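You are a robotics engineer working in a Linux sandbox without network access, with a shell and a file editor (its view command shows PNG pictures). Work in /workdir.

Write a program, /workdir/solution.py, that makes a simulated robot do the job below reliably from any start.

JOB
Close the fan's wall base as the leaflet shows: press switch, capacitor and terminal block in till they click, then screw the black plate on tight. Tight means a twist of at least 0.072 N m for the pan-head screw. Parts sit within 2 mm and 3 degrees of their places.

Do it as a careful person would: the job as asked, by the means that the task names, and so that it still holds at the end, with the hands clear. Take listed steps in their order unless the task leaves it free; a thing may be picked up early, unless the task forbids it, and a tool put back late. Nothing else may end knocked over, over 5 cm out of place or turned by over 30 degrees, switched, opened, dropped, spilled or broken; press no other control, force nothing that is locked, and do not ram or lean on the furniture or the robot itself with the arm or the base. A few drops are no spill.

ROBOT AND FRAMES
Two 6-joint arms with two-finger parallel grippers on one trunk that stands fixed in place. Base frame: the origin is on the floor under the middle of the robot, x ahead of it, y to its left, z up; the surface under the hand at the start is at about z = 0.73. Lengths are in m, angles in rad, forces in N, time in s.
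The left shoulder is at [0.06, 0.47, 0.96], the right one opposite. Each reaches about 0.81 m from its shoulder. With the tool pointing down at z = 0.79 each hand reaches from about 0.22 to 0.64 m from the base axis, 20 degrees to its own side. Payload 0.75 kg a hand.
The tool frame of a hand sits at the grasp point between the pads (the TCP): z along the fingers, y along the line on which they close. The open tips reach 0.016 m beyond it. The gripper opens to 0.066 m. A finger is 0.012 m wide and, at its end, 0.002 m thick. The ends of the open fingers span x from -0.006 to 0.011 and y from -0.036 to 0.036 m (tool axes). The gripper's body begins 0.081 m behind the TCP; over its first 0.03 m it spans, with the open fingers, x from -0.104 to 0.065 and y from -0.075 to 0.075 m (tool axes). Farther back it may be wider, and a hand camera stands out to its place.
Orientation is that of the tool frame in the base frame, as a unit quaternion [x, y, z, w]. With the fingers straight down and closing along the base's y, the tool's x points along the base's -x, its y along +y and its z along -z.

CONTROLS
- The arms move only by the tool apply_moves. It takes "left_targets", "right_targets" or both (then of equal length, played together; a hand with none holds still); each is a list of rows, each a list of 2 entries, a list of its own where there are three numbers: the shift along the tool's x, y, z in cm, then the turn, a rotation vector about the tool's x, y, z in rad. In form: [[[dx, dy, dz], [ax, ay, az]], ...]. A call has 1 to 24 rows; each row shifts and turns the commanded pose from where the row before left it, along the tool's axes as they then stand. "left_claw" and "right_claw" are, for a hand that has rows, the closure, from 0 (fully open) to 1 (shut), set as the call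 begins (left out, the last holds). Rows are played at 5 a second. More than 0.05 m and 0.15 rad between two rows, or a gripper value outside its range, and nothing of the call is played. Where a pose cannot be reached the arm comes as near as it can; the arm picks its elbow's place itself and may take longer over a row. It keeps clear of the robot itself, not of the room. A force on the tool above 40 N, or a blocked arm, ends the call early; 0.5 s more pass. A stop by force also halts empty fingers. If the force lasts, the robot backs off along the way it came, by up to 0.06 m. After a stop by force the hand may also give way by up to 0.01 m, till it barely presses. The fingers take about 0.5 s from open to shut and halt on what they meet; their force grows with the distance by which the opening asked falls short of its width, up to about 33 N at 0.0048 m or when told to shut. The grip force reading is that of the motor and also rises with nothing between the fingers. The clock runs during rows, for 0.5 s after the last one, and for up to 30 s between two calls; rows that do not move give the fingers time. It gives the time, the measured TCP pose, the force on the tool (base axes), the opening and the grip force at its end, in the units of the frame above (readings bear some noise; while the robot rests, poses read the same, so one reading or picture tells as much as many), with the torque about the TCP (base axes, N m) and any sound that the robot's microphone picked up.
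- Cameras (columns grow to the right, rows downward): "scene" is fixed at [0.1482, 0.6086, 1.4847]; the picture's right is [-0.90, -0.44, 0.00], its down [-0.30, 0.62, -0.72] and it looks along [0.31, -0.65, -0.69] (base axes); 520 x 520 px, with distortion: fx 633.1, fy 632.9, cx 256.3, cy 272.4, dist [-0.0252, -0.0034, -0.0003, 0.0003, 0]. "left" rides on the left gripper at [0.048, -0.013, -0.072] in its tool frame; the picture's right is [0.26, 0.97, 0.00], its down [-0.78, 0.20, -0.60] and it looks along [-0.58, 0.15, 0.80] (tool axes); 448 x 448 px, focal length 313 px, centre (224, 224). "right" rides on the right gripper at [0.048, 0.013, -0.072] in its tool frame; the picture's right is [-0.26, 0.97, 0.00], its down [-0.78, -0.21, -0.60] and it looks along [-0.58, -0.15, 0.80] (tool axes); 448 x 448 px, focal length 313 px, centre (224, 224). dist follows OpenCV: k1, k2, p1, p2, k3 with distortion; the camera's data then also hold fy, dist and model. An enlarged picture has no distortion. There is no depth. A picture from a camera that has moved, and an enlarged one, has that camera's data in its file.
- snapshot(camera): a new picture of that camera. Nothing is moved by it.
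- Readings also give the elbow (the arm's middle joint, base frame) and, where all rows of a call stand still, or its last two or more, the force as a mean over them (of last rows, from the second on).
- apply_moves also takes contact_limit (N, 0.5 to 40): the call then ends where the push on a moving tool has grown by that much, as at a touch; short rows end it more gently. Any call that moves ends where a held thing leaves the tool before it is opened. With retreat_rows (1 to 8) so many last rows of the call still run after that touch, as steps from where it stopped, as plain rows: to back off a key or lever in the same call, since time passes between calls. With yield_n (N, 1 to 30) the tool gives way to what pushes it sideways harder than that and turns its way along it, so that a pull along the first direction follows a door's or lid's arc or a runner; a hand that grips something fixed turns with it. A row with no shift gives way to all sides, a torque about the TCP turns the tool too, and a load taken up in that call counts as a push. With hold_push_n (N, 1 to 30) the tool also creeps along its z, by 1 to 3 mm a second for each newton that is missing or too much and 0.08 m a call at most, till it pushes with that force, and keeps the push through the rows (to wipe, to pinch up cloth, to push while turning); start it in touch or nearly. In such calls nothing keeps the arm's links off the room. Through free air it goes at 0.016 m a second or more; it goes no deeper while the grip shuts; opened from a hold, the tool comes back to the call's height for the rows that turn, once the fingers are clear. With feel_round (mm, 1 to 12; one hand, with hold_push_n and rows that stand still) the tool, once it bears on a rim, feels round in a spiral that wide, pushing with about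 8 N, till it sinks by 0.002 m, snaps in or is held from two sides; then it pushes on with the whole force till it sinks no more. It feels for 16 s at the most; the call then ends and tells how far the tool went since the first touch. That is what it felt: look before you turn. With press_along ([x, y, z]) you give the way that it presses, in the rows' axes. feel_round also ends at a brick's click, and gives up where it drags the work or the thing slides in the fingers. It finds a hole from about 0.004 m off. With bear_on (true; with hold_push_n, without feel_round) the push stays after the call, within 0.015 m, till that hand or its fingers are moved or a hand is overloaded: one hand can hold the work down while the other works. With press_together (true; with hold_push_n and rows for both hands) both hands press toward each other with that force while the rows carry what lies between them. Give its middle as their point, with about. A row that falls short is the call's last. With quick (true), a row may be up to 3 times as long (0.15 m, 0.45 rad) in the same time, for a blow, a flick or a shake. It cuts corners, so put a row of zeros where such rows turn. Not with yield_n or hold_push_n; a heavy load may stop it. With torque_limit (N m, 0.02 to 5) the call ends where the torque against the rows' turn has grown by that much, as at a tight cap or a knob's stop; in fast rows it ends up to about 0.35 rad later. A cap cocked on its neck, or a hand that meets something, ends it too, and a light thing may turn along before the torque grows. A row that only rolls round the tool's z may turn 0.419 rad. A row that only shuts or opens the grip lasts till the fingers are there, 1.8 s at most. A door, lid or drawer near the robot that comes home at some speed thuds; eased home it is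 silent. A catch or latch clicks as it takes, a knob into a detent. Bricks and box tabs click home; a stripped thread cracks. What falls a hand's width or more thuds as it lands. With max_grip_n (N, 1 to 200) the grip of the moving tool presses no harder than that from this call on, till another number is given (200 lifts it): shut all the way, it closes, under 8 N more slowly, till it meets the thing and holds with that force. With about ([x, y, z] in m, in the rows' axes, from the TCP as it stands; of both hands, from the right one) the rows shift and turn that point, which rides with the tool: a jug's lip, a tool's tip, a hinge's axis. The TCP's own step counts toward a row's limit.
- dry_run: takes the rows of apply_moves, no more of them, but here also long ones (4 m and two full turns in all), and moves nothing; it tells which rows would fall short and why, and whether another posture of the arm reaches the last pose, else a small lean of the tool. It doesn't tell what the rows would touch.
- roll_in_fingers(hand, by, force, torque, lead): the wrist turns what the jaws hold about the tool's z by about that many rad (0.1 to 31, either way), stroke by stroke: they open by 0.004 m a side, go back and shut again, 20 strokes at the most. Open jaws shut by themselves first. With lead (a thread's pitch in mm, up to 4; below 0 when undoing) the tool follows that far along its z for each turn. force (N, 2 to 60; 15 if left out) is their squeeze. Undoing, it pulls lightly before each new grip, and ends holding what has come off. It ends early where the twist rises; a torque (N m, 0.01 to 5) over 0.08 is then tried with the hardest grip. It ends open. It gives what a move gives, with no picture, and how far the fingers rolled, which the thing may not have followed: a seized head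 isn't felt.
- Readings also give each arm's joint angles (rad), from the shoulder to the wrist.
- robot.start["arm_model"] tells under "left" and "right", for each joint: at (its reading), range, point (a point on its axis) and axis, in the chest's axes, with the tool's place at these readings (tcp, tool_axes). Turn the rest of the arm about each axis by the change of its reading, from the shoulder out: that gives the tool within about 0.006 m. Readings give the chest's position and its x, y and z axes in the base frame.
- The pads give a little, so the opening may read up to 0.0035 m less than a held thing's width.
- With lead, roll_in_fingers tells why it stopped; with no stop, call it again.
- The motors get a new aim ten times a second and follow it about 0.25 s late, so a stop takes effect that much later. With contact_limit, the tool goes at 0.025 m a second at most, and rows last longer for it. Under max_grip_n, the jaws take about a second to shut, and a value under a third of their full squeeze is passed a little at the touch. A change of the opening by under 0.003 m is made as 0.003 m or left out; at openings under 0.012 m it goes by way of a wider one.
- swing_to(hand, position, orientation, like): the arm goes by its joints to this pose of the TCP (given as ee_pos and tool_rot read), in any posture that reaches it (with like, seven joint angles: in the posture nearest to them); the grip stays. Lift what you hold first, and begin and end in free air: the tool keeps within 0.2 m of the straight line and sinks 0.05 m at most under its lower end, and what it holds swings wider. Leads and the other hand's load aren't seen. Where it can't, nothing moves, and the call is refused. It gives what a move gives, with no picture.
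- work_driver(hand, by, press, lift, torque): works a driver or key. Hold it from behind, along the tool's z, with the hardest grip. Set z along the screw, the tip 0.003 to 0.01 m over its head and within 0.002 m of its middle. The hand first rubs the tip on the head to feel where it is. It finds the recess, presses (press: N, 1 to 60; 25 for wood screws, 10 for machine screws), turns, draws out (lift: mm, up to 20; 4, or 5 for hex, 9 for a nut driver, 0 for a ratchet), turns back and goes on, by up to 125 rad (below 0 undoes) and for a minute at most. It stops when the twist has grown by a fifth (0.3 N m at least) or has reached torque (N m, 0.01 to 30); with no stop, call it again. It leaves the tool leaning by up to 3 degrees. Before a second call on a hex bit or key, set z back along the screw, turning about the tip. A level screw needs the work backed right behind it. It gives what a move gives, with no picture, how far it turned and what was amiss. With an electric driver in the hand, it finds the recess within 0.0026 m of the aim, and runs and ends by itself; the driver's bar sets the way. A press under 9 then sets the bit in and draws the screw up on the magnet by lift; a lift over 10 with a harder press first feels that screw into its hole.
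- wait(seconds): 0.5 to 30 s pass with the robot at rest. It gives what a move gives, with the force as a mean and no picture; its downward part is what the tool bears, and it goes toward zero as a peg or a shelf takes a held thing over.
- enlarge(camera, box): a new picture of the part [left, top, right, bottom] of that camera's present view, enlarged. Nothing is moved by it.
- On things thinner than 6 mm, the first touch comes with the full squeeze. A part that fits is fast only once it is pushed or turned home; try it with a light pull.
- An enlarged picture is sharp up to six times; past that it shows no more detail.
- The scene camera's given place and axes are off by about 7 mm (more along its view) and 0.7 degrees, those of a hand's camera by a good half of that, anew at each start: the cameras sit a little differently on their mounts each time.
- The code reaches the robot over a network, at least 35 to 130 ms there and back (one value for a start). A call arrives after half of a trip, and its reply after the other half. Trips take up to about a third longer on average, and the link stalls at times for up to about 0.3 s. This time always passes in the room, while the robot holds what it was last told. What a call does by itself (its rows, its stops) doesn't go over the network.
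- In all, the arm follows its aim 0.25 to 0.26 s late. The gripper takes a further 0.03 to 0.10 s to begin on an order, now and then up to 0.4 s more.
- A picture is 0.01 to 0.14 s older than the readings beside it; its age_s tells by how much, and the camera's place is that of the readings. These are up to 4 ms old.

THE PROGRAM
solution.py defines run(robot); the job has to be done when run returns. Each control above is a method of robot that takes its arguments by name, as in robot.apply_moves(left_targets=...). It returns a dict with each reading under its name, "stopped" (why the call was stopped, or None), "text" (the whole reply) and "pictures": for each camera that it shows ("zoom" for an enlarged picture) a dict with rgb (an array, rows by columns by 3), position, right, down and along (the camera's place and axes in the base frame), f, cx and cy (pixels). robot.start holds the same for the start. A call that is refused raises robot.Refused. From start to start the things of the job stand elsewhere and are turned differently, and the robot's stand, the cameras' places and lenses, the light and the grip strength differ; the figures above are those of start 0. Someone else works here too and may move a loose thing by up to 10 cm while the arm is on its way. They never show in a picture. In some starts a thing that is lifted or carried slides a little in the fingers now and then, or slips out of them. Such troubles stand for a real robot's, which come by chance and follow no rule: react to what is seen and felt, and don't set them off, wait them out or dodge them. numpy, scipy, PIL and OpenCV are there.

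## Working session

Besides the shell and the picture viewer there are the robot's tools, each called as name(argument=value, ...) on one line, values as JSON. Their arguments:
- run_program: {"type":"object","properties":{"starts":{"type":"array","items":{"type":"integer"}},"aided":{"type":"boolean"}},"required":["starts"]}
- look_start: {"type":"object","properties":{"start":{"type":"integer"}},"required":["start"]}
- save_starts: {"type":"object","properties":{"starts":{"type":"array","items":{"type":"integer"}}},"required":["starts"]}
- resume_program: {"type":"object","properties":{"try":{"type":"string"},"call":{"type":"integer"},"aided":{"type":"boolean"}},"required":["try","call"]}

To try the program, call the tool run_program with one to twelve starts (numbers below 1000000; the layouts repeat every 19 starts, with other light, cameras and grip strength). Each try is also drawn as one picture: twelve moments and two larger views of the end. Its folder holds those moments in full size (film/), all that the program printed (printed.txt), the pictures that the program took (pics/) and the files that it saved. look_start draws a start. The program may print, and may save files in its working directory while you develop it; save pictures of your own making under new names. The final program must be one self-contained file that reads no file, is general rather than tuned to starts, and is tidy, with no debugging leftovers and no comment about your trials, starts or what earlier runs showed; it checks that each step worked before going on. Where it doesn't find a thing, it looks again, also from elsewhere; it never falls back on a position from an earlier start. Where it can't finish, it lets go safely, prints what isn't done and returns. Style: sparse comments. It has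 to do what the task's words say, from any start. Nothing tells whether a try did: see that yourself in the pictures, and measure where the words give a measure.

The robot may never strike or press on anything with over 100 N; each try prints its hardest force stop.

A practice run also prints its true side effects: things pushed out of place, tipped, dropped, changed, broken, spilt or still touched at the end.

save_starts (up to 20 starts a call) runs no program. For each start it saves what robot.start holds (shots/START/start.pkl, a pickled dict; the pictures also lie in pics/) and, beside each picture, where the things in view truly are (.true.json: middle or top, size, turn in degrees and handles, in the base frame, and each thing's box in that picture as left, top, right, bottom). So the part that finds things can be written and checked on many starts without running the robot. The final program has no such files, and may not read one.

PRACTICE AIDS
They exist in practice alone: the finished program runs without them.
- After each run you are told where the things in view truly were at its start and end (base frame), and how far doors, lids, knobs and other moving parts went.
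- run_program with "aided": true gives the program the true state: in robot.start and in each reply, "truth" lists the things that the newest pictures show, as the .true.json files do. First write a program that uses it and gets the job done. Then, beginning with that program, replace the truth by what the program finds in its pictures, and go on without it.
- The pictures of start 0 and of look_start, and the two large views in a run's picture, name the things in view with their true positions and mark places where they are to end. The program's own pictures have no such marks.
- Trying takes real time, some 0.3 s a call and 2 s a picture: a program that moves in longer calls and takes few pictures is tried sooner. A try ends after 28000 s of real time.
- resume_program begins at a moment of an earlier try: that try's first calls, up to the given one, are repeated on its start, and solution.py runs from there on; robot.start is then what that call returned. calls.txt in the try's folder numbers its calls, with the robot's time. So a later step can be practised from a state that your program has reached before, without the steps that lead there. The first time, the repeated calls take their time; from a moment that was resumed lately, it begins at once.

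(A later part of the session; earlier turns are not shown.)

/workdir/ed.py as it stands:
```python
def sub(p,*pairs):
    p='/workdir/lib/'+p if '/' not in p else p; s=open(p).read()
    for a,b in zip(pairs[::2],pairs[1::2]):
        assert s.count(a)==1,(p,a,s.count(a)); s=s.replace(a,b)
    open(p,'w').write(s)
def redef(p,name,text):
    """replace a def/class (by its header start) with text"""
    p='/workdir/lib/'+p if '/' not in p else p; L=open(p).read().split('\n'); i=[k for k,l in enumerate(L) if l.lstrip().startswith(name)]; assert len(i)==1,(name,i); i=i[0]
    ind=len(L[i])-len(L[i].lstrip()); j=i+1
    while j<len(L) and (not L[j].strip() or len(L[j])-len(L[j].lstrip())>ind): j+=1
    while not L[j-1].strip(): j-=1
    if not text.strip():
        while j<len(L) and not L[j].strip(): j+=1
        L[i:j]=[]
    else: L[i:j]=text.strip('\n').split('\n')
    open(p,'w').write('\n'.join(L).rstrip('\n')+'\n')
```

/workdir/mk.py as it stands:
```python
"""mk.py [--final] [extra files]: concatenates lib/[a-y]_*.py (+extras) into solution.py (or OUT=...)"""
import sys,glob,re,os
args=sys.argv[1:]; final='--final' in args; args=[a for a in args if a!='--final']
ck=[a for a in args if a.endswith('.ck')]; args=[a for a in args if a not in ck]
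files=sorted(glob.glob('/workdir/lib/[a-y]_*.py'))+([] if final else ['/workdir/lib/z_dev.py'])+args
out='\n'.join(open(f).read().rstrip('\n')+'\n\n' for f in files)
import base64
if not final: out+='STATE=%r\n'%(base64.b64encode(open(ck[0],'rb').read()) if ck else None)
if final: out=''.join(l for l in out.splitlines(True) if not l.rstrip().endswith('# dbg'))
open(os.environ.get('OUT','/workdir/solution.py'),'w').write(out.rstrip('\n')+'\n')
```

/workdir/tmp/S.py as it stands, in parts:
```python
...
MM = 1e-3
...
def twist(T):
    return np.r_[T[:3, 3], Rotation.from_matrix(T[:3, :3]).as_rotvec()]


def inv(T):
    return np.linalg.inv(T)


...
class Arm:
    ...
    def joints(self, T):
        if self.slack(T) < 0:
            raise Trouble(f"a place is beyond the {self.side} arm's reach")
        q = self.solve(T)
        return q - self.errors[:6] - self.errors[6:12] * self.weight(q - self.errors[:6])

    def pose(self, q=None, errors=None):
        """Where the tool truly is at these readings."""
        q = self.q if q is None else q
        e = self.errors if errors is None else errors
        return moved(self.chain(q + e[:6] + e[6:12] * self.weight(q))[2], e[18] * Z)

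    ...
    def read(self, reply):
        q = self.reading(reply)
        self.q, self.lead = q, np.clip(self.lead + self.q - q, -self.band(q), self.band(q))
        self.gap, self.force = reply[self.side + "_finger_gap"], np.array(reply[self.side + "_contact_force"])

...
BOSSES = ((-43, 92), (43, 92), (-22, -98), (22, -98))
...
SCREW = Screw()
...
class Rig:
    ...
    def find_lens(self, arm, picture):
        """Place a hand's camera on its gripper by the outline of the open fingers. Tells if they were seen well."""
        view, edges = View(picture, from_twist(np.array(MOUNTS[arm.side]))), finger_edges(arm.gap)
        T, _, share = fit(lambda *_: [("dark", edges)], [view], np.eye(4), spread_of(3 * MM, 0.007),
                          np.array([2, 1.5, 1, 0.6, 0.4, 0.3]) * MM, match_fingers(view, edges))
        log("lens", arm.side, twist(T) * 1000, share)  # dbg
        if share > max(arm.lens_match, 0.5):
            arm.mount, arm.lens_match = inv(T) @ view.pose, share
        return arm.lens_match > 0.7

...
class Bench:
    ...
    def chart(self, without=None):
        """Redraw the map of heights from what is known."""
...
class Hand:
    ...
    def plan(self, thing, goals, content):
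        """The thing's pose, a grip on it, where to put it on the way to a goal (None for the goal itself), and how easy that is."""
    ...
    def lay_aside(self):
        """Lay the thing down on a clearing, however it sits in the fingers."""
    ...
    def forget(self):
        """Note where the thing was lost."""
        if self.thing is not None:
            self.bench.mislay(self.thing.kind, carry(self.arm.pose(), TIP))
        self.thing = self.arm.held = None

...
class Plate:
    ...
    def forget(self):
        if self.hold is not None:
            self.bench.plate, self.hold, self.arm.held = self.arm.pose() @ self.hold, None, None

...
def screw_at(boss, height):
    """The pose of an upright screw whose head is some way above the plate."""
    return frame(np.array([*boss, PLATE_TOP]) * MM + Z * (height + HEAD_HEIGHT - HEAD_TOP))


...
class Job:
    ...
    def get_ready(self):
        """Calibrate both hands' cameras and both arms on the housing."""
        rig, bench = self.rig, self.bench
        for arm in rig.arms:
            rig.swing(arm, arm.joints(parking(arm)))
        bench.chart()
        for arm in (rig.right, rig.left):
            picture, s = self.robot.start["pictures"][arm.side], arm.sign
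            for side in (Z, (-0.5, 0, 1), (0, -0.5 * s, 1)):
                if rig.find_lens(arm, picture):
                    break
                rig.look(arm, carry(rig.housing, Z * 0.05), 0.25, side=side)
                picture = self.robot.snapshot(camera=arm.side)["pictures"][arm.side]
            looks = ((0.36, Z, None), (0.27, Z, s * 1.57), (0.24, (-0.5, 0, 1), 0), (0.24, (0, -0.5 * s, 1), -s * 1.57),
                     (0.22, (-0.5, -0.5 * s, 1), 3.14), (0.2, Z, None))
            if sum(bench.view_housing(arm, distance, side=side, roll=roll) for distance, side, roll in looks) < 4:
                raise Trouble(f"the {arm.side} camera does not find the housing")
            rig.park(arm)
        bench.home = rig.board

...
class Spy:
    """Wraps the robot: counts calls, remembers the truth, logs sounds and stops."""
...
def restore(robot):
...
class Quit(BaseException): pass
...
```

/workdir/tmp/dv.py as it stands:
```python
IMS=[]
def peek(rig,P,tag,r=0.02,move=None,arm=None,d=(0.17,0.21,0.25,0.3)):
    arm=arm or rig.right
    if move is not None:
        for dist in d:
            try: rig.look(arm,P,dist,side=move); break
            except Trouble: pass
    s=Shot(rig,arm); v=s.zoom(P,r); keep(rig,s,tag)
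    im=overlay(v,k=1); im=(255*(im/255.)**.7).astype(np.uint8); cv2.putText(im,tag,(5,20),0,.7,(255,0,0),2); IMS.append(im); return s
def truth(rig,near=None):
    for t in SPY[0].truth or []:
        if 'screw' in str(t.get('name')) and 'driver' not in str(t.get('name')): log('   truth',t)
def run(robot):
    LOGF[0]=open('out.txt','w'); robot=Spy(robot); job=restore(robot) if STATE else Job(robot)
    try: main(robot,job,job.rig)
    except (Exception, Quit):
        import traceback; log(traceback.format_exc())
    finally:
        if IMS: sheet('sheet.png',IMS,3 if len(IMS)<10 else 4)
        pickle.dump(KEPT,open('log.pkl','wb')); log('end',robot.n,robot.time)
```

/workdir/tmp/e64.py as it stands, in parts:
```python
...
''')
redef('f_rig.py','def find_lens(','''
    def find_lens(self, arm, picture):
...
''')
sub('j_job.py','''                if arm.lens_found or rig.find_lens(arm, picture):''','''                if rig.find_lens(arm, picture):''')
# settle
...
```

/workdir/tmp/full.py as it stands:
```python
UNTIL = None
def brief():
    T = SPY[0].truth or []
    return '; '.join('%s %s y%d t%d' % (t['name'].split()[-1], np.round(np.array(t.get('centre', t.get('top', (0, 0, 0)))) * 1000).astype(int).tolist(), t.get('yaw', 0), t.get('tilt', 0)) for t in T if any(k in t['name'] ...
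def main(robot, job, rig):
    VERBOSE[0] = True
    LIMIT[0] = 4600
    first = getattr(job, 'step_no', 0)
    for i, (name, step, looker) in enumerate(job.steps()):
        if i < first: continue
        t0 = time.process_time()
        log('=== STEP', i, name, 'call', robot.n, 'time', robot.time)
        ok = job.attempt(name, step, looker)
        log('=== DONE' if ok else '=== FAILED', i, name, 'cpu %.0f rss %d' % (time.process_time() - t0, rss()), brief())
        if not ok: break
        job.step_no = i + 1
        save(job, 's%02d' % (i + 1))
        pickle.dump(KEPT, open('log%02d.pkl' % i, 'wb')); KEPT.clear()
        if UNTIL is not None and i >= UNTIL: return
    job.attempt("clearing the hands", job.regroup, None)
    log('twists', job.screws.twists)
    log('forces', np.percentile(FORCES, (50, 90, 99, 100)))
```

View /workdir/tmp/out.png

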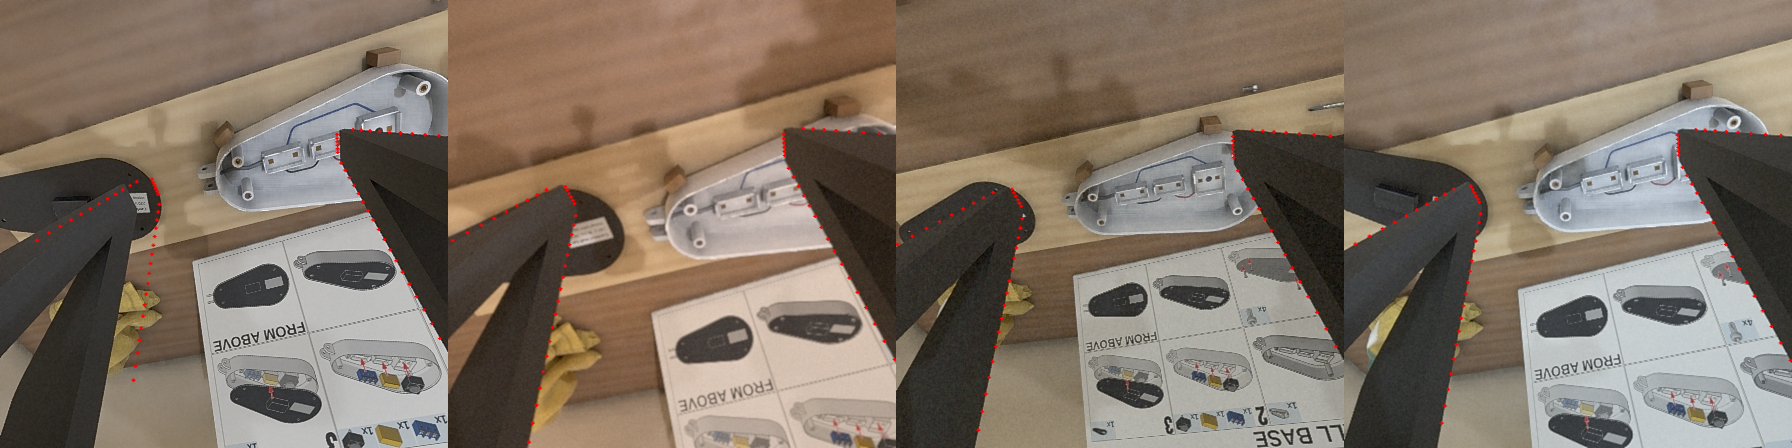

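```bash
cd /workdir && cat > tmp/e66.py <<'EOF'
from ed import *
sub('f_rig.py','return arm.lens_match > 0.7','return arm.lens_match > 0.85')
sub('j_job.py','''for side in (Z, (-0.5, 0, 1), (0, -0.5 * s, 1)):
                if rig.find''','''for side in (Z, (-0.5, 0, 1), (0, -0.5 * s, 1), (-0.5, -0.5 * s, 1), Z):
                if rig.find''')
EOF
PYTHONPATH=. python tmp/e66.py && python mk.py --final && python chk.py solution.py --unused; python mk.py tmp/dv.py tmp/full.py && python -c "import solution" && free -m && cat > tmp/t70.py <<'EOF'
from S import *
import base64, S
class R: 
    Refused=Exception; start={}
S.STATE=base64.b64encode(open('/workdir/runs/057_start5/s08.ck','rb').read())
job=restore(Spy(R())); b=job.bench; rig=job.rig; hand=job.hand
goals=[rig.housing @ screw_at(BOSSES[1], 6 * MM) @ spin for spin in SCREW.spins]
for t in b.loose:
    print(t.kind.name,t.place); t0=time.time(); r=hand.plan(t,goals,.5); print(time.time()-t0)
t=b.loose[0]; hand.thing=t; hand.hold=inv(SCREW.grips[52]); rig.left.gap=.0078
rig.left.q=rig.left.joints(max((g@SCREW.grips[52] for g in goals),key=rig.left.slack))
rig.travel=lambda *a,**k: (_ for _ in ()).throw(Quit())
try: t0=time.time(); hand.lay_aside()
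except Quit: print('ok',time.time()-t0, twist(rig.left.pose()))
hand.forget(); print([(t.kind.name,t.place,t.plain) for t in b.loose], b.lost); b.chart()
EOF
OUT=tmp/S.py python mk.py; cd tmp; python t70.py
```

```text
unused local view in label_edges 1748
unused local T in label_edges 1748
unused local views in right_way_up 786
unused local view in housing_edges 1346
unused local T in housing_edges 1346
unused local score in spot 1777
unused local reply in drag 2227
unused local reply in press_home 2323
unused name Exception
long 1003 131
long 1126 146
long 1228 132
long 1229 134
long 1282 138
long 1405 132
long 1408 154
long 1569 140
long 1570 137
long 1578 132
long 1644 131
long 1690 139
long 1790 141
long 1799 141
long 1800 132
long 1802 134
long 1994 140
long 2033 133
long 2088 135
long 2171 137
long 2346 137
               total        used        free      shared  buff/cache   available
Mem:            3984         393        2542          13        1304        3591
Swap:              0           0           0
screw [0.62 0.28 0.73]
plan screw direct 0.14 chosen 0.41 here 0.82 last 1.00 lean 21 [0.5  0.28 0.74 1.36 0.   0.  ]
0.356658935546875
screw [0.29 0.14 0.73]
plan screw direct -0.15 chosen 0.48 here 1.00 last 1.00 lean 16 [0.5  0.28 0.74 1.36 0.   0.  ]
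0.3610868453979492
terminal block [0.66 0.24 0.76]
plan terminal block direct -0.90 chosen -0.18 here -0.90 last 0.92 lean 98 [0.5  0.28 0.76 1.57 0.   0.  ]
1.413435459136963
switch [0.48 0.03 0.75]
plan switch direct -0.90 chosen -0.18 here -0.90 last 0.94 lean 63 [0.5  0.28 0.76 1.57 0.   0.  ]
0.6457955837249756
screw [0.51 0.15 0.74]
plan screw direct 0.89 chosen 0.89 here 1.00 last 1.00 lean 34 None
0.041358232498168945
lay aside [ 0.5   0.28  0.77  1.22  2.72 -0.11] 0.909
ok 0.02320718765258789 [ 0.47  0.12  0.81  1.22  2.72 -0.11]
[('screw', array([0.47, 0.12, 0.79]), 0), ('screw', array([0.62, 0.28, 0.73]), np.float64(1.1619250937266465)), ('screw', array([0.29, 0.14, 0.73]), np.float64(1.0521393500116905)), ('terminal block', array([0.66, 0.24, 0.76]), np.float64(1.0217391304347827)), ('switch', array([0.48, 0.03, 0.75]), np.float64(0.9814814814814815)), ('screw', array([0.51, 0.15, 0.74]), np.float64(0.9410659598013227))] [0.47 0.12 0.79]
```

```bash
cd /workdir && cp -r lib lib_bak_058 && python mk.py tmp/dv.py tmp/full.py && grep -c "def descend" solution.py
```

```text
1
```

run_program(starts=[1,6,7,10,11,13,14,16,18,17,2,3], aided=true)

```text
start 1: the program ran to its end; ended at 2508 s after 1534 calls; force stops 0; side effects: none; picture: runs/058_start1/film.png
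truly, at the start (base frame, m): black hanger plate middle [0.4, -0.345, 0.748], turned 130.0 degrees; rotary switch block middle [0.531, 0.114, 0.756], turned 178.0 degrees; plug-in capacitor middle [0.477, 0.317, 0.746], turned 98.0 degrees; terminal block middle [0.358, 0.087, 0.744], turned -63.0 degrees; pan-head screw middle [0.564, 0.213, 0.738], turned 8.0 degrees; pan-head screw middle [0.561, 0.185, 0.733], turned 155.0 degrees; pan-head screw middle [0.485, 0.145, 0.742], turned 144.0 degrees; pan-head screw middle [0.494, 0.258, 0.742], turned 90.0 degrees; green screwdriver middle [0.401, 0.247, 0.754], turned -90.0 degrees; open base housing middle [0.463, -0.054, 0.769], turned -90.0 degrees; cradle board middle [0.463, -0.058, 0.749], turned -90.0 degrees; blue shorts middle [0.702, 0.333, 0.763], its own corners (two of the hem, then the upper outer ends) [[0.754, 0.324, 0.731], [0.749, 0.441, 0.731], [0.641, 0.456, 0.733], [0.614, 0.306, 0.733]], the middle of its top edge [0.685, 0.411, 0.731], 18% lying open
truly, at the end (base frame, m): black hanger plate middle [0.445, -0.035, 0.796], turned -88.0 degrees; terminal block middle [0.447, -0.083, 0.771], turned 92.0 degrees; pan-head screw middle [0.471, -0.132, 0.787], turned 98.0 degrees; pan-head screw middle [0.398, 0.055, 0.787], turned 93.0 degrees; pan-head screw middle [0.483, 0.059, 0.787], turned 135.0 degrees; pan-head screw middle [0.427, -0.134, 0.787], turned 100.0 degrees; green screwdriver middle [0.369, 0.253, 0.754], turned -88.0 degrees; yellow t-shirt middle [0.679, -0.453, 0.765], its own corners (two of the hem, then the upper outer ends) [[0.76, -0.457, 0.732], [0.684, -0.476, 0.731], [0.663, -0.354, 0.731], [0.74, -0.526, 0.733]], the middle of its top edge [0.588, -0.4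, 0.732], 17% lying open; blue shorts middle [0.702, 0.333, 0.763], its own corners (two of the hem, then the upper outer ends) [[0.754, 0.324, 0.731], [0.749, 0.441, 0.731], [0.641, 0.456, 0.733], [0.614, 0.306, 0.733]], the middle of its top edge [0.685, 0.411, 0.731], 18% lying open; open base housing middle [0.445, -0.046, 0.769], turned -87.0 degrees

start 6: the program ran to its end; ended at 2918 s after 1822 calls; force stops 0; side effects: none; picture: runs/058_start6/film.png
truly, at the start (base frame, m): black hanger plate middle [0.463, -0.353, 0.748], turned -90.0 degrees; rotary switch block middle [0.469, 0.179, 0.759], turned -127.0 degrees; plug-in capacitor middle [0.407, 0.112, 0.746], turned -23.0 degrees; terminal block middle [0.474, 0.335, 0.747], turned 47.0 degrees; pan-head screw middle [0.534, 0.106, 0.742], turned 3.0 degrees; pan-head screw middle [0.564, 0.112, 0.733], turned 73.0 degrees; pan-head screw middle [0.577, 0.249, 0.733], turned -160.0 degrees; pan-head screw middle [0.357, 0.115, 0.733], turned 162.0 degrees; open base housing middle [0.463, -0.054, 0.769], turned -90.0 degrees; cradle board middle [0.463, -0.058, 0.749], turned -90.0 degrees; green screwdriver middle [0.401, 0.247, 0.754], turned -90.0 degrees; wall base leaflet middle [0.707, -0.024, 0.863], turned -84.0 degrees
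truly, at the end (base frame, m): black hanger plate middle [0.447, -0.036, 0.796], turned -89.0 degrees; pan-head screw middle [0.471, -0.134, 0.787], turned 56.0 degrees; pan-head screw middle [0.488, 0.057, 0.787], turned 94.0 degrees; pan-head screw middle [0.427, -0.135, 0.787], turned 103.0 degrees; pan-head screw middle [0.402, 0.055, 0.787], turned -168.0 degrees; green screwdriver middle [0.377, 0.253, 0.754], turned -89.0 degrees; yellow t-shirt middle [0.679, -0.453, 0.765], its own corners (two of the hem, then the upper outer ends) [[0.76, -0.458, 0.732], [0.684, -0.476, 0.731], [0.663, -0.355, 0.731], [0.74, -0.526, 0.733]], the middle of its top edge [0.587, -0.4, 0.732], 17% lying open; blue shorts middle [0.702, 0.333, 0.763], its own corners (two of the hem, then the upper outer ends) [[0.754, 0.324, 0.731], [0.749, 0.441, 0.731], [0.641, 0.455, 0.733], [0.614, 0.306, 0.733]], the middle of its top edge [0.686, 0.411, 0.731], 18% lying open
fastening screw 1: the fingers do not get round the screw
fastening screw 1: a move was stopped: stopped in row 5 (left hand): the held thing left the tool; the commanded pose is now the measured one

start 7: the program ran to its end; ended at 2514 s after 1693 calls; force stops 0; side effects: none; picture: runs/058_start7/film.png
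truly, at the start (base frame, m): black hanger plate middle [0.422, -0.358, 0.748], turned -124.0 degrees; rotary switch block middle [0.559, 0.13, 0.756], turned 12.0 degrees; plug-in capacitor middle [0.522, 0.193, 0.746], turned -27.0 degrees; terminal block middle [0.521, 0.307, 0.75], turned -90.0 degrees; pan-head screw middle [0.468, 0.342, 0.742], turned -59.0 degrees; pan-head screw middle [0.35, 0.191, 0.733], turned -4.0 degrees; pan-head screw middle [0.552, 0.281, 0.742], turned 84.0 degrees; pan-head screw middle [0.573, 0.229, 0.733], turned 79.0 degrees; green screwdriver middle [0.401, 0.247, 0.754], turned -90.0 degrees; open base housing middle [0.463, -0.054, 0.769], turned -90.0 degrees; cradle board middle [0.463, -0.058, 0.749], turned -90.0 degrees; blue shorts middle [0.702, 0.333, 0.763], its own corners (two of the hem, then the upper outer ends) [[0.754, 0.324, 0.731], [0.749, 0.441, 0.731], [0.641, 0.455, 0.733], [0.614, 0.306, 0.733]], the middle of its top edge [0.686, 0.411, 0.731], 18% lying open; wall base leaflet middle [0.717, -0.045, 0.863], turned -86.0 degrees
truly, at the end (base frame, m): black hanger plate middle [0.443, -0.034, 0.796], turned -89.0 degrees; pan-head screw middle [0.484, 0.059, 0.787], turned 85.0 degrees; pan-head screw middle [0.398, 0.057, 0.787], turned 113.0 degrees; pan-head screw middle [0.423, -0.132, 0.787], turned 60.0 degrees; pan-head screw middle [0.467, -0.131, 0.787], turned 153.0 degrees; green screwdriver middle [0.374, 0.256, 0.754], turned -89.0 degrees; yellow t-shirt middle [0.679, -0.453, 0.765], its own corners (two of the hem, then the upper outer ends) [[0.76, -0.458, 0.732], [0.684, -0.476, 0.731], [0.663, -0.355, 0.731], [0.74, -0.526, 0.733]], the middle of its top edge [0.587,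 -0.4, 0.732], 17% lying open; blue shorts middle [0.702, 0.333, 0.763], its own corners (two of the hem, then the upper outer ends) [[0.754, 0.324, 0.731], [0.749, 0.441, 0.731], [0.641, 0.455, 0.733], [0.614, 0.306, 0.733]], the middle of its top edge [0.686, 0.411, 0.731], 18% lying open
fastening screw 2: the left hand is blocked

start 10: the program ran to its end; ended at 2666 s after 1709 calls; force stops 0; side effects: none; picture: runs/058_start10/film.png
truly, at the start (base frame, m): black hanger plate middle [0.418, -0.285, 0.748], turned -176.0 degrees; rotary switch block middle [0.489, 0.169, 0.756], turned 92.0 degrees; plug-in capacitor middle [0.408, 0.112, 0.746], turned 179.0 degrees; terminal block middle [0.463, 0.119, 0.747], turned 94.0 degrees; pan-head screw middle [0.357, 0.215, 0.733], turned 144.0 degrees; pan-head screw middle [0.546, 0.346, 0.742], turned -136.0 degrees; pan-head screw middle [0.545, 0.295, 0.742], turned -147.0 degrees; pan-head screw middle [0.493, 0.248, 0.742], turned -43.0 degrees; green screwdriver middle [0.401, 0.247, 0.754], turned -90.0 degrees; open base housing middle [0.463, -0.054, 0.769], turned -90.0 degrees; cradle board middle [0.463, -0.058, 0.749], turned -90.0 degrees; blue shorts middle [0.702, 0.333, 0.763], its own corners (two of the hem, then the upper outer ends) [[0.754, 0.324, 0.731], [0.749, 0.441, 0.731], [0.641, 0.455, 0.733], [0.614, 0.306, 0.733]], the middle of its top edge [0.686, 0.411, 0.731], 18% lying open; wall base leaflet middle [0.704, -0.06, 0.863], turned -89.0 degrees
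truly, at the end (base frame, m): black hanger plate middle [0.445, -0.038, 0.796], turned -89.0 degrees; terminal block middle [0.446, -0.085, 0.771], turned 91.0 degrees; pan-head screw middle [0.487, 0.055, 0.787], turned -8.0 degrees; pan-head screw middle [0.401, 0.054, 0.787], turned 93.0 degrees; pan-head screw middle [0.424, -0.136, 0.787], turned 57.0 degrees; pan-head screw middle [0.468, -0.135, 0.787], turned 93.0 degrees; green screwdriver middle [0.378, 0.252, 0.754], turned -89.0 degrees; yellow t-shirt middle [0.679, -0.453, 0.765], its own corners (two of the hem, then the upper outer ends) [[0.76, -0.458, 0.732], [0.684, -0.476, 0.731], [0.663, -0.355, 0.731], [0.74, -0.526, 0.733]], the middle of its top edge [0.587, -0.4, 0.732], 17% lying open; blue shorts middle [0.702, 0.333, 0.763], its own corners (two of the hem, then the upper outer ends) [[0.754, 0.324, 0.731], [0.749, 0.441, 0.731], [0.641, 0.455, 0.733], [0.614, 0.306, 0.733]], the middle of its top edge [0.686, 0.411, 0.731], 18% lying open; open base housing middle [0.445, -0.048, 0.769], turned -89.0 degrees
pressing in the capacitor: the capacitor does not click home

start 11: the program ran to its end; ended at 2422 s after 1556 calls; force stops 0; side effects: none; picture: runs/058_start11/film.png
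truly, at the start (base frame, m): black hanger plate middle [0.513, -0.353, 0.748], turned -90.0 degrees; rotary switch block middle [0.568, 0.147, 0.761], turned -90.0 degrees; plug-in capacitor middle [0.575, 0.253, 0.746], turned 91.0 degrees; terminal block middle [0.583, 0.346, 0.747], turned -134.0 degrees; pan-head screw middle [0.533, 0.292, 0.743], turned -178.0 degrees; pan-head screw middle [0.536, 0.342, 0.743], turned -19.0 degrees; pan-head screw middle [0.549, 0.194, 0.743], turned 150.0 degrees; pan-head screw middle [0.625, 0.128, 0.733], turned -113.0 degrees; green screwdriver middle [0.451, 0.247, 0.754], turned -90.0 degrees; open base housing middle [0.513, -0.054, 0.769], turned -90.0 degrees; cradle board middle [0.513, -0.058, 0.749], turned -90.0 degrees
truly, at the end (base frame, m): black hanger plate middle [0.495, -0.035, 0.796], turned -88.0 degrees; terminal block middle [0.497, -0.083, 0.771], turned 93.0 degrees; pan-head screw middle [0.521, -0.132, 0.787], turned 45.0 degrees; pan-head screw middle [0.534, 0.058, 0.787], turned 93.0 degrees; pan-head screw middle [0.448, 0.055, 0.787], turned 61.0 degrees; pan-head screw middle [0.477, -0.134, 0.787], turned 65.0 degrees; green screwdriver middle [0.419, 0.253, 0.754], turned -88.0 degrees

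start 13: the program ran to its end; ended at 2902 s after 1816 calls; force stops 0; side effects: none; picture: runs/058_start13/film.png
truly, at the start (base frame, m): black hanger plate middle [0.463, -0.403, 0.748], turned -90.0 degrees; rotary switch block middle [0.571, 0.106, 0.752], turned 0.0 degrees; plug-in capacitor middle [0.473, 0.27, 0.746], turned 1.0 degrees; terminal block middle [0.544, 0.249, 0.747], turned 100.0 degrees; pan-head screw middle [0.51, 0.143, 0.742], turned 51.0 degrees; pan-head screw middle [0.352, 0.129, 0.733], turned 166.0 degrees; pan-head screw middle [0.522, 0.059, 0.742], turned -127.0 degrees; pan-head screw middle [0.456, 0.069, 0.742], turned -86.0 degrees; open base housing middle [0.463, -0.104, 0.769], turned -90.0 degrees; green screwdriver middle [0.401, 0.197, 0.754], turned -90.0 degrees; cradle board middle [0.463, -0.108, 0.749], turned -90.0 degrees; wall base leaflet middle [0.699, -0.101, 0.863], turned -89.0 degrees
truly, at the end (base frame, m): black hanger plate middle [0.455, -0.095, 0.796], turned -88.0 degrees; terminal block middle [0.457, -0.142, 0.771], turned -86.0 degrees; pan-head screw middle [0.481, -0.191, 0.787], turned 98.0 degrees; pan-head screw middle [0.407, -0.005, 0.787], turned 76.0 degrees; pan-head screw middle [0.493, 0.0, 0.787], turned 79.0 degrees; pan-head screw middle [0.437, -0.193, 0.787], turned 101.0 degrees; green screwdriver middle [0.378, 0.192, 0.754], turned -87.0 degrees; open base housing middle [0.455, -0.105, 0.769], turned -87.0 degrees; cradle board middle [0.454, -0.109, 0.749], turned -87.0 degrees; yellow t-shirt middle [0.679, -0.503, 0.765], its own corners (two of the hem, then the upper outer ends) [[0.76, -0.508, 0.732], [0.684, -0.526, 0.731],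 [0.663, -0.405, 0.731], [0.74, -0.576, 0.733]], the middle of its top edge [0.587, -0.45, 0.732], 17% lying open; blue shorts middle [0.702, 0.283, 0.763], its own corners (two of the hem, then the upper outer ends) [[0.754, 0.274, 0.731], [0.749, 0.391, 0.731], [0.641, 0.405, 0.733], [0.614, 0.256, 0.733]], the middle of its top edge [0.686, 0.361, 0.731], 18% lying open
pressing in the capacitor: the capacitor does not click home

start 14: the program ran to its end; ended at 2605 s after 1670 calls; force stops 0; side effects: none; picture: runs/058_start14/film.png
truly, at the start (base frame, m): black hanger plate middle [0.463, -0.403, 0.748], turned -90.0 degrees; rotary switch block middle [0.522, 0.166, 0.756], turned 141.0 degrees; plug-in capacitor middle [0.572, 0.205, 0.741], turned -81.0 degrees; terminal block middle [0.476, 0.262, 0.747], turned 175.0 degrees; pan-head screw middle [0.554, 0.044, 0.742], turned 47.0 degrees; pan-head screw middle [0.569, 0.141, 0.733], turned 22.0 degrees; pan-head screw middle [0.567, 0.096, 0.733], turned -85.0 degrees; pan-head screw middle [0.532, 0.06, 0.742], turned 18.0 degrees; green screwdriver middle [0.401, 0.197, 0.754], turned -90.0 degrees; open base housing middle [0.463, -0.104, 0.769], turned -90.0 degrees; cradle board middle [0.463, -0.108, 0.749], turned -90.0 degrees; wall base leaflet middle [0.705, -0.164, 0.863], turned -96.0 degrees
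truly, at the end (base frame, m): black hanger plate middle [0.457, -0.093, 0.796], turned -89.0 degrees; terminal block middle [0.458, -0.141, 0.771], turned 91.0 degrees; pan-head screw middle [0.482, -0.19, 0.787], turned 69.0 degrees; pan-head screw middle [0.438, -0.191, 0.787], turned 82.0 degrees; pan-head screw middle [0.498, 0.0, 0.787], turned 72.0 degrees; pan-head screw middle [0.412, -0.002, 0.787], turned 153.0 degrees; green screwdriver middle [0.387, 0.196, 0.754], turned -89.0 degrees; open base housing middle [0.458, -0.104, 0.769], turned -89.0 degrees; cradle board middle [0.457, -0.107, 0.749], turned -89.0 degrees; yellow t-shirt middle [0.679, -0.503, 0.765], its own corners (two of the hem, then the upper outer ends) [[0.76, -0.508, 0.732], [0.684, -0.526, 0.731], [0.663, -0.405, 0.731], [0.74, -0.576, 0.733]], the middle of its top edge [0.587, -0.45, 0.732], 17% lying open; blue shorts middle [0.702, 0.283, 0.763], its own corners (two of the hem, then the upper outer ends) [[0.754, 0.274, 0.731], [0.749, 0.391, 0.731], [0.641, 0.405, 0.733], [0.614, 0.256, 0.733]], the middle of its top edge [0.686, 0.361, 0.731], 18% lying open

start 16: the program ran to its end; ended at 2548 s after 1592 calls; force stops 0; side effects: none; picture: runs/058_start16/film.png
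truly, at the start (base frame, m): black hanger plate middle [0.472, -0.35, 0.748], turned -69.0 degrees; rotary switch block middle [0.508, 0.128, 0.756], turned -135.0 degrees; plug-in capacitor middle [0.614, 0.161, 0.744], turned -43.0 degrees; terminal block middle [0.576, 0.29, 0.747], turned -104.0 degrees; pan-head screw middle [0.543, 0.249, 0.742], turned 117.0 degrees; pan-head screw middle [0.576, 0.112, 0.742], turned 1.0 degrees; pan-head screw middle [0.553, 0.343, 0.742], turned -15.0 degrees; pan-head screw middle [0.625, 0.23, 0.733], turned 44.0 degrees; green screwdriver middle [0.451, 0.247, 0.754], turned -90.0 degrees; open base housing middle [0.513, -0.054, 0.769], turned -90.0 degrees; cradle board middle [0.513, -0.058, 0.749], turned -90.0 degrees
truly, at the end (base frame, m): black hanger plate middle [0.502, -0.039, 0.796], turned -87.0 degrees; rotary switch block middle [0.498, 0.021, 0.763], turned -178.0 degrees; plug-in capacitor middle [0.501, -0.033, 0.772], turned 93.0 degrees; terminal block middle [0.505, -0.087, 0.771], turned -87.0 degrees; pan-head screw middle [0.539, 0.055, 0.787], turned 47.0 degrees; pan-head screw middle [0.53, -0.136, 0.787], turned 105.0 degrees; pan-head screw middle [0.486, -0.138, 0.787], turned 127.0 degrees; pan-head screw middle [0.453, 0.05, 0.787], turned 100.0 degrees; green screwdriver middle [0.419, 0.248, 0.754], turned -86.0 degrees; yellow t-shirt middle [0.729, -0.453, 0.765], its own corners (two of the hem, then the upper outer ends) [[0.81, -0.457, 0.732], [0.734, -0.476, 0.731], [0.713, -0.354, 0.731], [0.79, -0.526, 0.733]], the middle of its top edge [0.638, -0.4, 0.732], 17% lying open
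pressing in the switch: the left hand is blocked

start 18: the program ran to its end; ended at 1999 s after 1200 calls; force stops 0; side effects: none; picture: runs/058_start18/film.png
truly, at the start (base frame, m): black hanger plate middle [0.421, -0.428, 0.748], turned 154.0 degrees; rotary switch block middle [0.49, 0.021, 0.756], turned 122.0 degrees; plug-in capacitor middle [0.495, 0.15, 0.746], turned -139.0 degrees; terminal block middle [0.572, 0.13, 0.742], turned 86.0 degrees; pan-head screw middle [0.486, 0.083, 0.742], turned 2.0 degrees; pan-head screw middle [0.484, 0.221, 0.742], turned 0.0 degrees; pan-head screw middle [0.565, 0.036, 0.738], turned -17.0 degrees; pan-head screw middle [0.551, -0.012, 0.742], turned 107.0 degrees; open base housing middle [0.463, -0.154, 0.769], turned -90.0 degrees; cradle board middle [0.463, -0.158, 0.749], turned -90.0 degrees; green screwdriver middle [0.401, 0.147, 0.754], turned -90.0 degrees; wall base leaflet middle [0.689, -0.147, 0.863], turned -90.0 degrees
truly, at the end (base frame, m): 
fastening screw 1: a move was stopped: stopped in row 22 (left hand): the held thing left the tool; the commanded pose is now the measured one
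fastening screw 2: the fingers did not close on the screw
fastening screw 2: the fingers did not close on the screw
fastening screw 2: the fingers did not close on the screw
fastening screw 2: the fingers did not close on the screw
fastening screw 2: the screw cannot be laid down
fastening screw 2: the fingers did not close on the screw
fastening screw 2: the fingers did not close on the screw
fastening screw 2: the fingers did not close on the screw

start 17: the program ran to its end; ended at 2553 s after 1556 calls; force stops 0; side effects: none; picture: runs/058_start17/film.png
truly, at the start (base frame, m): black hanger plate middle [0.484, -0.336, 0.748], turned -179.0 degrees; rotary switch block middle [0.568, 0.147, 0.761], turned -90.0 degrees; plug-in capacitor middle [0.597, 0.236, 0.746], turned -161.0 degrees; terminal block middle [0.571, 0.307, 0.75], turned -90.0 degrees; pan-head screw middle [0.579, 0.267, 0.743], turned -173.0 degrees; pan-head screw middle [0.401, 0.166, 0.733], turned 87.0 degrees; pan-head screw middle [0.615, 0.189, 0.733], turned -25.0 degrees; pan-head screw middle [0.543, 0.303, 0.743], turned 12.0 degrees; open base housing middle [0.513, -0.054, 0.769], turned -90.0 degrees; cradle board middle [0.513, -0.058, 0.749], turned -90.0 degrees; green screwdriver middle [0.451, 0.247, 0.754], turned -90.0 degrees; wall base leaflet middle [0.746, -0.106, 0.863], turned -95.0 degrees
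truly, at the end (base frame, m): black hanger plate middle [0.494, -0.037, 0.796], turned -88.0 degrees; pan-head screw middle [0.52, -0.134, 0.787], turned 121.0 degrees; pan-head screw middle [0.447, 0.053, 0.787], turned 146.0 degrees; pan-head screw middle [0.533, 0.057, 0.787], turned 147.0 degrees; pan-head screw middle [0.476, -0.136, 0.787], turned 108.0 degrees; green screwdriver middle [0.417, 0.251, 0.754], turned -87.0 degrees; yellow t-shirt middle [0.729, -0.453, 0.765], its own corners (two of the hem, then the upper outer ends) [[0.81, -0.458, 0.732], [0.734, -0.476, 0.731], [0.713, -0.355, 0.731], [0.79, -0.526, 0.733]], the middle of its top edge [0.637, -0.4, 0.732], 17% lying open
pressing in the capacitor: the capacitor has shifted in the fingers
fastening screw 2: the fingers did not close on the screw

start 2: the program ran to its end; ended at 1505 s after 846 calls; force stops 0; side effects: none; picture: runs/058_start2/film.png
truly, at the start (base frame, m): black hanger plate middle [0.424, -0.445, 0.748], turned -4.0 degrees; rotary switch block middle [0.61, 0.014, 0.756], turned 20.0 degrees; plug-in capacitor middle [0.571, 0.077, 0.751], turned -90.0 degrees; terminal block middle [0.544, 0.158, 0.747], turned -69.0 degrees; pan-head screw middle [0.502, 0.162, 0.742], turned -54.0 degrees; pan-head screw middle [0.537, 0.051, 0.742], turned 66.0 degrees; pan-head screw middle [0.562, 0.036, 0.742], turned -102.0 degrees; pan-head screw middle [0.41, 0.102, 0.737], turned 179.0 degrees; open base housing middle [0.513, -0.204, 0.769], turned -90.0 degrees; cradle board middle [0.513, -0.208, 0.749], turned -90.0 degrees; green screwdriver middle [0.451, 0.097, 0.754], turned -90.0 degrees; wall base leaflet middle [0.753, -0.262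, 0.863], turned -97.0 degrees
truly, at the end (base frame, m): black hanger plate middle [0.433, 0.028, 0.796], turned -92.0 degrees; pan-head screw middle [0.465, 0.272, 0.742], turned 64.0 degrees; pan-head screw middle [0.393, 0.12, 0.792], turned 107.0 degrees; green screwdriver middle [0.381, 0.32, 0.754], turned -92.0 degrees; open base housing middle [0.432, 0.017, 0.769], turned -92.0 degrees
laying the plate on: the plate does not go in between the rim
laying the plate on: the plate is not where it was
fastening screw 1: a screw's head cannot be seen
fastening screw 1: a screw's head cannot be seen
fastening screw 1: a screw's head cannot be seen
fastening screw 1: a screw's head cannot be seen
fastening screw 1: a screw's head cannot be seen
fastening screw 1: a screw's head cannot be seen
fastening screw 1: a screw's head cannot be seen
fastening screw 1: a screw's head cannot be seen

start 3: the program ran to its end; ended at 2752 s after 1705 calls; force stops 0; side effects: none; picture: runs/058_start3/film.png
truly, at the start (base frame, m): black hanger plate middle [0.406, -0.423, 0.748], turned -153.0 degrees; rotary switch block middle [0.562, 0.085, 0.756], turned 0.0 degrees; plug-in capacitor middle [0.475, 0.285, 0.746], turned 158.0 degrees; terminal block middle [0.531, 0.195, 0.747], turned -61.0 degrees; pan-head screw middle [0.563, 0.146, 0.733], turned 26.0 degrees; pan-head screw middle [0.486, 0.217, 0.742], turned -67.0 degrees; pan-head screw middle [0.374, 0.062, 0.742], turned -156.0 degrees; pan-head screw middle [0.352, 0.038, 0.733], turned -18.0 degrees; open base housing middle [0.463, -0.104, 0.769], turned -90.0 degrees; green screwdriver middle [0.401, 0.197, 0.754], turned -90.0 degrees; cradle board middle [0.463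, -0.108, 0.749], turned -90.0 degrees; wall base leaflet middle [0.72, -0.123, 0.863], turned -91.0 degrees
truly, at the end (base frame, m): black hanger plate middle [0.453, -0.089, 0.796], turned -87.0 degrees; pan-head screw middle [0.48, -0.186, 0.787], turned 42.0 degrees; pan-head screw middle [0.436, -0.188, 0.787], turned 60.0 degrees; pan-head screw middle [0.49, 0.005, 0.787], turned 39.0 degrees; pan-head screw middle [0.404, 0.0, 0.787], turned 106.0 degrees; green screwdriver middle [0.375, 0.196, 0.754], turned -86.0 degrees; open base housing middle [0.453, -0.1, 0.769], turned -87.0 degrees; cradle board middle [0.453, -0.103, 0.749], turned -86.0 degrees; yellow t-shirt middle [0.679, -0.503, 0.765], its own corners (two of the hem, then the upper outer ends) [[0.76, -0.508, 0.732], [0.684, -0.526, 0.731], [0.663, -0.405, 0.731], [0.74, -0.576, 0.733]], the middle of its top edge [0.587, -0.45, 0.732], 17% lying open; blue shorts middle [0.702, 0.283, 0.763], its own corners (two of the hem, then the upper outer ends) [[0.754, 0.274, 0.731], [0.749, 0.391, 0.731], [0.641, 0.405, 0.733], [0.614, 0.256, 0.733]], the middle of its top edge [0.686, 0.361, 0.731], 18% lying open
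fastening screw 1: a screw's head cannot be seen
```

```bash
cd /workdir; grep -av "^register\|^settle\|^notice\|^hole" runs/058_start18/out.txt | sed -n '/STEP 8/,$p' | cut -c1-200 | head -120
```

```text
=== STEP 8 fastening screw 2 call 906 time 1461.4
locate screw [566.1   29.69 737.39] [-0.01  0.03 -1.  ] share 0.72 likeness 1.09 sure inf <screw 6mm tilt 180>
grounded 1.593 -0.607
plan screw direct -0.61 chosen -0.20 here -0.61 last 1.00 lean 90 [0.48 0.28 0.74 1.36 0.   0.  ]
pinch
pregrasp [-1.5   1.04  0.45] share 1.00
alight -1.5 [ 0.35 -0.03 -1.48]
grip 2.5 of 9.0 [ 2.34 -1.64  0.95]
TROUBLE fastening screw 2 : the fingers did not close on the screw call 928 
locate screw [570.25  24.38 736.84] [-0.02 -0.01 -1.  ] share 0.77 likeness 1.05 sure inf <screw 7mm tilt 179>
grounded 1.043 -1.156
plan screw direct -0.95 chosen -0.20 here -0.95 last 1.00 lean 90 [0.48 0.28 0.74 1.36 0.   0.  ]
pinch
pregrasp [-1.4   1.01  0.05] share 0.98
alight -1.2 [-1.67 -0.03 -1.24]
alight 2.1 [-0.76 -0.74 -0.86]
grip 2.5 of 9.0 [-1.47 -1.42 -0.97]
TROUBLE fastening screw 2 : the fingers did not close on the screw call 973 
locate screw [570.25  19.18 737.21] [-0.  0. -1.] share 0.69 likeness 1.40 sure inf <screw 6mm tilt 180>
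grounded 0.187 -0.794
plan screw direct -0.61 chosen -0.20 here -0.61 last 1.00 lean 90 [0.48 0.28 0.74 1.36 0.   0.  ]
pinch
pregrasp [-1.19  1.15 -0.07] share 0.98
alight 1.8 [ 0.2  -0.11  0.49]
grip 2.5 of 9.0 [ 0.45 -0.32  0.67]
TROUBLE fastening screw 2 : the fingers did not close on the screw call 1003 
locate screw [570.79  17.27 737.01] [-0.03  0.01 -1.  ] share 0.71 likeness 1.43 sure inf <screw 7mm tilt 180>
grounded 1.517 -0.995
plan screw direct -1.00 chosen -0.20 here -1.00 last 1.00 lean 90 [0.48 0.28 0.74 1.36 0.   0.  ]
pinch
pregrasp [-1.33  1.12 -0.07] share 0.98
alight 1.8 [ 1.57 -1.6   2.11]
alight 1.1 [-0.68 -0.12 -1.09]
grip 2.5 of 8.9 [-0.28 -0.05 -0.72]
TROUBLE fastening screw 2 : the fingers did not close on the screw call 1042 
locate screw [571.88  13.18 737.08] [-0.    0.02 -1.  ] share 0.70 likeness 1.05 sure inf <screw 7mm tilt 179>
grounded 1.219 -0.917
plan screw direct -0.61 chosen -0.20 here -0.61 last 1.00 lean 90 [0.48 0.28 0.74 1.36 0.   0.  ]
pinch
pregrasp [-1.17  0.97 -0.17] share 0.97
alight -0.2 [-0.91  0.12 -0.25]
grip 7.6 of 9.0 [-0.47  0.14 -0.87]
TROUBLE fastening screw 2 : the screw cannot be laid down call 1081 
locate screw [571.53  10.36 737.03] [-0.01  0.02 -1.  ] share 0.70 likeness 1.01 sure inf <screw 7mm tilt 180>
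grounded 1.282 -0.967
plan screw direct -0.61 chosen -0.20 here -0.61 last 1.00 lean 90 [0.48 0.28 0.74 1.36 0.   0.  ]
pinch
pregrasp [-1.36  1.17 -0.1 ] share 0.98
alight 0.7 [-0.86  0.72 -1.02]
grip 2.5 of 9.0 [-0.53  0.7  -0.72]
TROUBLE fastening screw 2 : the fingers did not close on the screw call 1115 
locate screw [572.18   8.31 737.46] [-0.01  0.   -1.  ] share 0.68 likeness 1.46 sure inf <screw 7mm tilt 177>
grounded 0.586 -0.541
plan screw direct -1.00 chosen -0.20 here -1.00 last 1.00 lean 90 [0.48 0.28 0.74 1.36 0.   0.  ]
pinch
pregrasp [-0.94  0.91 -0.06] share 0.98
alight -0.7 [ 0.02 -1.12 -0.67]
grip 2.5 of 8.9 [ 1.38 -2.49  0.95]
TROUBLE fastening screw 2 : the fingers did not close on the screw call 1148 
locate screw [573.99   4.21 737.07] [ 0.    0.03 -1.  ] share 0.72 likeness 1.40 sure inf <screw 7mm tilt 180>
grounded 1.565 -0.926
plan screw direct -1.00 chosen -0.20 here -1.00 last 1.00 lean 90 [0.48 0.28 0.74 1.36 0.   0.  ]
pinch
pregrasp [-0.89  0.88 -0.06] share 0.97
alight 1.9 [ 1.58 -0.56  1.16]
alight 1.6 [-1.02 -0.71 -1.4 ]
grip 2.5 of 9.0 [-1.83 -1.07 -1.56]
TROUBLE fastening screw 2 : the fingers did not close on the screw call 1194 
=== FAILED 8 fastening screw 2 cpu 27 rss 233 plate [412, 34, 796] y-92 t0; block [414, 95, 763] y88 t0; capacitor [412, 40, 772] y-92 t0; block [410, -14, 771] y88 t0; screw [373, 128, 787] y-169 t0;
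twists {(-43, 92): np.float64(0.07392857142857144)}
forces [ 8.52 15.01 17.92 19.81]
end 1200 1998.6
```

```bash
cd /workdir && grep -av "^register\|^settle\|^notice\|^hole" runs/058_start2/out.txt | sed -n '/STEP 6/,$p' | cut -c1-170 | head -130
```

```text
=== STEP 6 laying the plate on call 457 time 739.8
plate spot [ 0.34 -0.22  0.68  0.01  0.01  1.48] score 0.42 share 0.70
plate [ 342.28 -221.86  683.57    2.63    0.53 1474.02] share 0.84 label 1.00
plate grip 0.317 20.0 0.03
plate pregrasp [-0.48 -0.83  0.31  2.02  0.04  2.9 ] 1.0
plate hold [ -0.34   1.47   1.76 -29.5   -0.56   0.03] share 0.98 gap 27.2
plate hold [ -0.92  -3.7   -2.39 -10.06   6.42  -0.18] share 0.98 gap 27.2
plate hover [-0.76  0.24 10.29 -1.52  4.81 -0.81]
plate low [ 0.09  0.46  6.42 -5.63  6.18 11.83]
plate lean [ 0.79  1.64  6.11 10.03 -3.38  6.17]
plate lean [ 0.71  0.7   5.56  6.18 -4.45  5.23]
plate lean [ 0.68  0.77  5.45  7.48 -3.37  3.57]
plate hold [ -0.54  -0.36   0.15 -26.82   1.42   0.34] share 1.00 gap 27.2
plate hover [ 0.31  1.59 12.61  3.67 -0.2   0.9 ]
plate low [-0.    0.62  5.37  5.13  0.3   7.6 ]
plate lean [-0.11  0.3   3.77  4.2  -1.82  4.9 ]
plate lean [ 0.16  0.56  3.66  4.09 -1.53  4.15]
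plate lean [ 0.24  0.58  3.68  5.24 -2.94  4.29]
plate hold [ -0.14  -1.46   0.82 -45.57  -0.05  -4.18] share 1.00 gap 27.2
plate hover [-0.9   0.66 12.62  1.86 -1.18 -2.77]
plate low [-0.51  0.92  6.03  1.52  7.87 12.5 ]
plate lean [0.32 1.35 5.81 5.5  1.57 7.95]
plate lean [0.05 0.83 4.02 4.71 1.06 1.48]
plate lean [0.39 1.19 3.93 6.63 0.3  1.51]
TROUBLE laying the plate on : the plate does not go in between the rim call 527 
plate spot [ 0.43 -0.27  0.68  0.01  0.   -0.03] score 0.67 share 0.98
plate [ 428.49 -265.04  682.92    1.53   -1.2   -30.11] share 0.99 label 1.00
plate grip 0.317 20.0 0.03
plate pregrasp [-1.51  0.62  0.08 -0.26 -0.    9.33] 0.146
TROUBLE laying the plate on : the plate is not where it was call 554 
plate spot [ 0.44 -0.29  0.68  0.01  0.   -0.02] score 0.72 share 0.97
plate [ 443.5  -291.34  682.69    2.48   -4.32  -24.98] share 0.92 label 1.00
plate grip 0.317 20.0 0.03
plate pregrasp [-0.55 -0.73  0.23  0.35  2.78  2.65] 1.0
plate hold [  0.35   0.84   1.51 -20.19  -1.01  -5.85] share 0.98 gap 27.2
plate hold [-0.14 -0.49  0.35 -2.39  1.   -0.89] share 0.98 gap 27.2
plate hover [-2.67 -0.46  9.67 -6.53  6.89  2.92]
plate low [-2.03  0.96  4.81 -2.94 16.4   8.81]
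plate lean [-0.22  1.35  2.39  4.76 -3.13  4.22]
plate lean [ 0.05  1.37  2.3   4.27 -4.85  3.24]
plate lean [ 0.05  1.17  2.25  1.63 -4.47  5.24]
plate seat [-0.05 -0.2   0.92 -2.88  1.82 -1.02] share 0.83 heights 0.5 1.3
=== DONE 6 laying the plate on cpu 6 rss 201 plate [432, 27, 796] y-92 t0; block [434, 87, 763] y177 t0; capacitor [432, 33, 772] y88 t0; block [431, -21, 771] y-93 t0; s
checkpoint s07 call 611 time 1047.0
=== STEP 7 fastening screw 1 call 611 time 1047.0
locate screw [497.14 253.86 742.02] [0.9  0.37 0.24] share 0.74 likeness 1.49 sure inf <screw 8mm tilt 78>
grounded 2.07 -0.773
plan screw direct 0.61 chosen 0.61 here 1.00 last 1.00 lean 33 None
pregrasp [0.82 1.34 0.49] share 0.96
alight 0.4 [-1.96  0.93  0.43]
alight 1.4 [ 1.81 -0.46  0.7 ]
alight 0.8 [0.86 0.29 0.86]
grip 7.8 of 9.0 [0.96 1.71 0.66]
bring slack 0.48 ends 2.7 rest 19.6
side [-2.86 -2.26  8.26] believed [ 0.66 -0.64 10.27] [ 0.1  -0.01  1.  ] share 0.68
   dip from [-0.01  0.2   2.31] aside [0. 0. 0.]
   descend [5.01 3.04 1.37 0.46] [ 1.2  -1.51] [-8.8  4.5  2.1]
   descend [5.26 4.27 4.2  4.12] [ 0.34 -1.47] [-6.6  5.   4.7]
  [666 apply_moves t=1164] the left tool went since the first touch: [-0.0017, 0.0004, -0.0041]
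felt None [-2.9, -0.7, 8.1] gap 7.8
   felt to [ 0.01 -3.05 -7.33]
   dip [ 0.02 -2.86 -6.93]
head [ 0.63 -1.89 -1.14] share 0.37
head [ 3.85 -1.37  4.17] share 0.46
head [ 1.01 -1.06  0.57] share 0.43
TROUBLE fastening screw 1 : a screw's head cannot be seen call 686 
head [ 0.75 -3.78 -1.81] share 0.70
head [-2.52 -5.14 -2.77] share 0.49
head [ 0.03 -3.15  3.07] share 0.43
head [ 1.41 -2.75  4.96] share 0.52
TROUBLE fastening screw 1 : a screw's head cannot be seen call 708 
head [ 0.88 -3.62 -0.22] share 0.72
head [-1.7  -4.08 -1.51] share 0.47
head [-2.08 -7.06 -5.59] share 0.47
head [-0.9  -2.73  0.92] share 0.37
TROUBLE fastening screw 1 : a screw's head cannot be seen call 730 
head [ 0.95 -3.6   0.15] share 0.72
head [-1.12 -3.82  1.13] share 0.45
head [-2.31 -7.45 -6.04] share 0.43
head [-3.65 -2.44 -3.97] share 0.38
TROUBLE fastening screw 1 : a screw's head cannot be seen call 752 
head [ 0.49 -3.54  0.15] share 0.80
head [ 0.9  -2.56  5.84] share 0.40
head [-2.47 -6.89 -5.83] share 0.50
head [-2.28 -2.05 -0.81] share 0.38
TROUBLE fastening screw 1 : a screw's head cannot be seen call 774 
head [ 0.9  -3.26 -0.54] share 0.77
head [ 0.5  -2.31  4.35] share 0.32
head [ 0.75 -2.84  4.05] share 0.45
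head [-2.01 -1.94 -0.84] share 0.45
TROUBLE fastening screw 1 : a screw's head cannot be seen call 796 
head [ 0.79 -3.22 -0.34] share 0.78
head [ 0.88 -2.22  5.33] share 0.45
head [-1.57 -5.46 -2.75] share 0.45
head [ 0.94 -2.6   4.88] share 0.47
TROUBLE fastening screw 1 : a screw's head cannot be seen call 818 
head [ 0.83 -3.63  0.25] share 0.80
head [-2.82 -4.65 -3.14] share 0.42
head [-2.29 -7.28 -6.2 ] share 0.42
head [ 0.74 -2.97  4.52] share 0.43
TROUBLE fastening screw 1 : a screw's head cannot be seen call 840 
=== FAILED 7 fastening screw 1 cpu 12 rss 218 plate [433, 28, 796] y-92 t0; block [435, 88, 763] y177 t0; capacitor [433, 34, 772] y87 t0; block [430, -20, 771] y-93 t0; 
twists {}
forces [ 8.8  17.56 20.24 20.98]
end 846 1504.6
```

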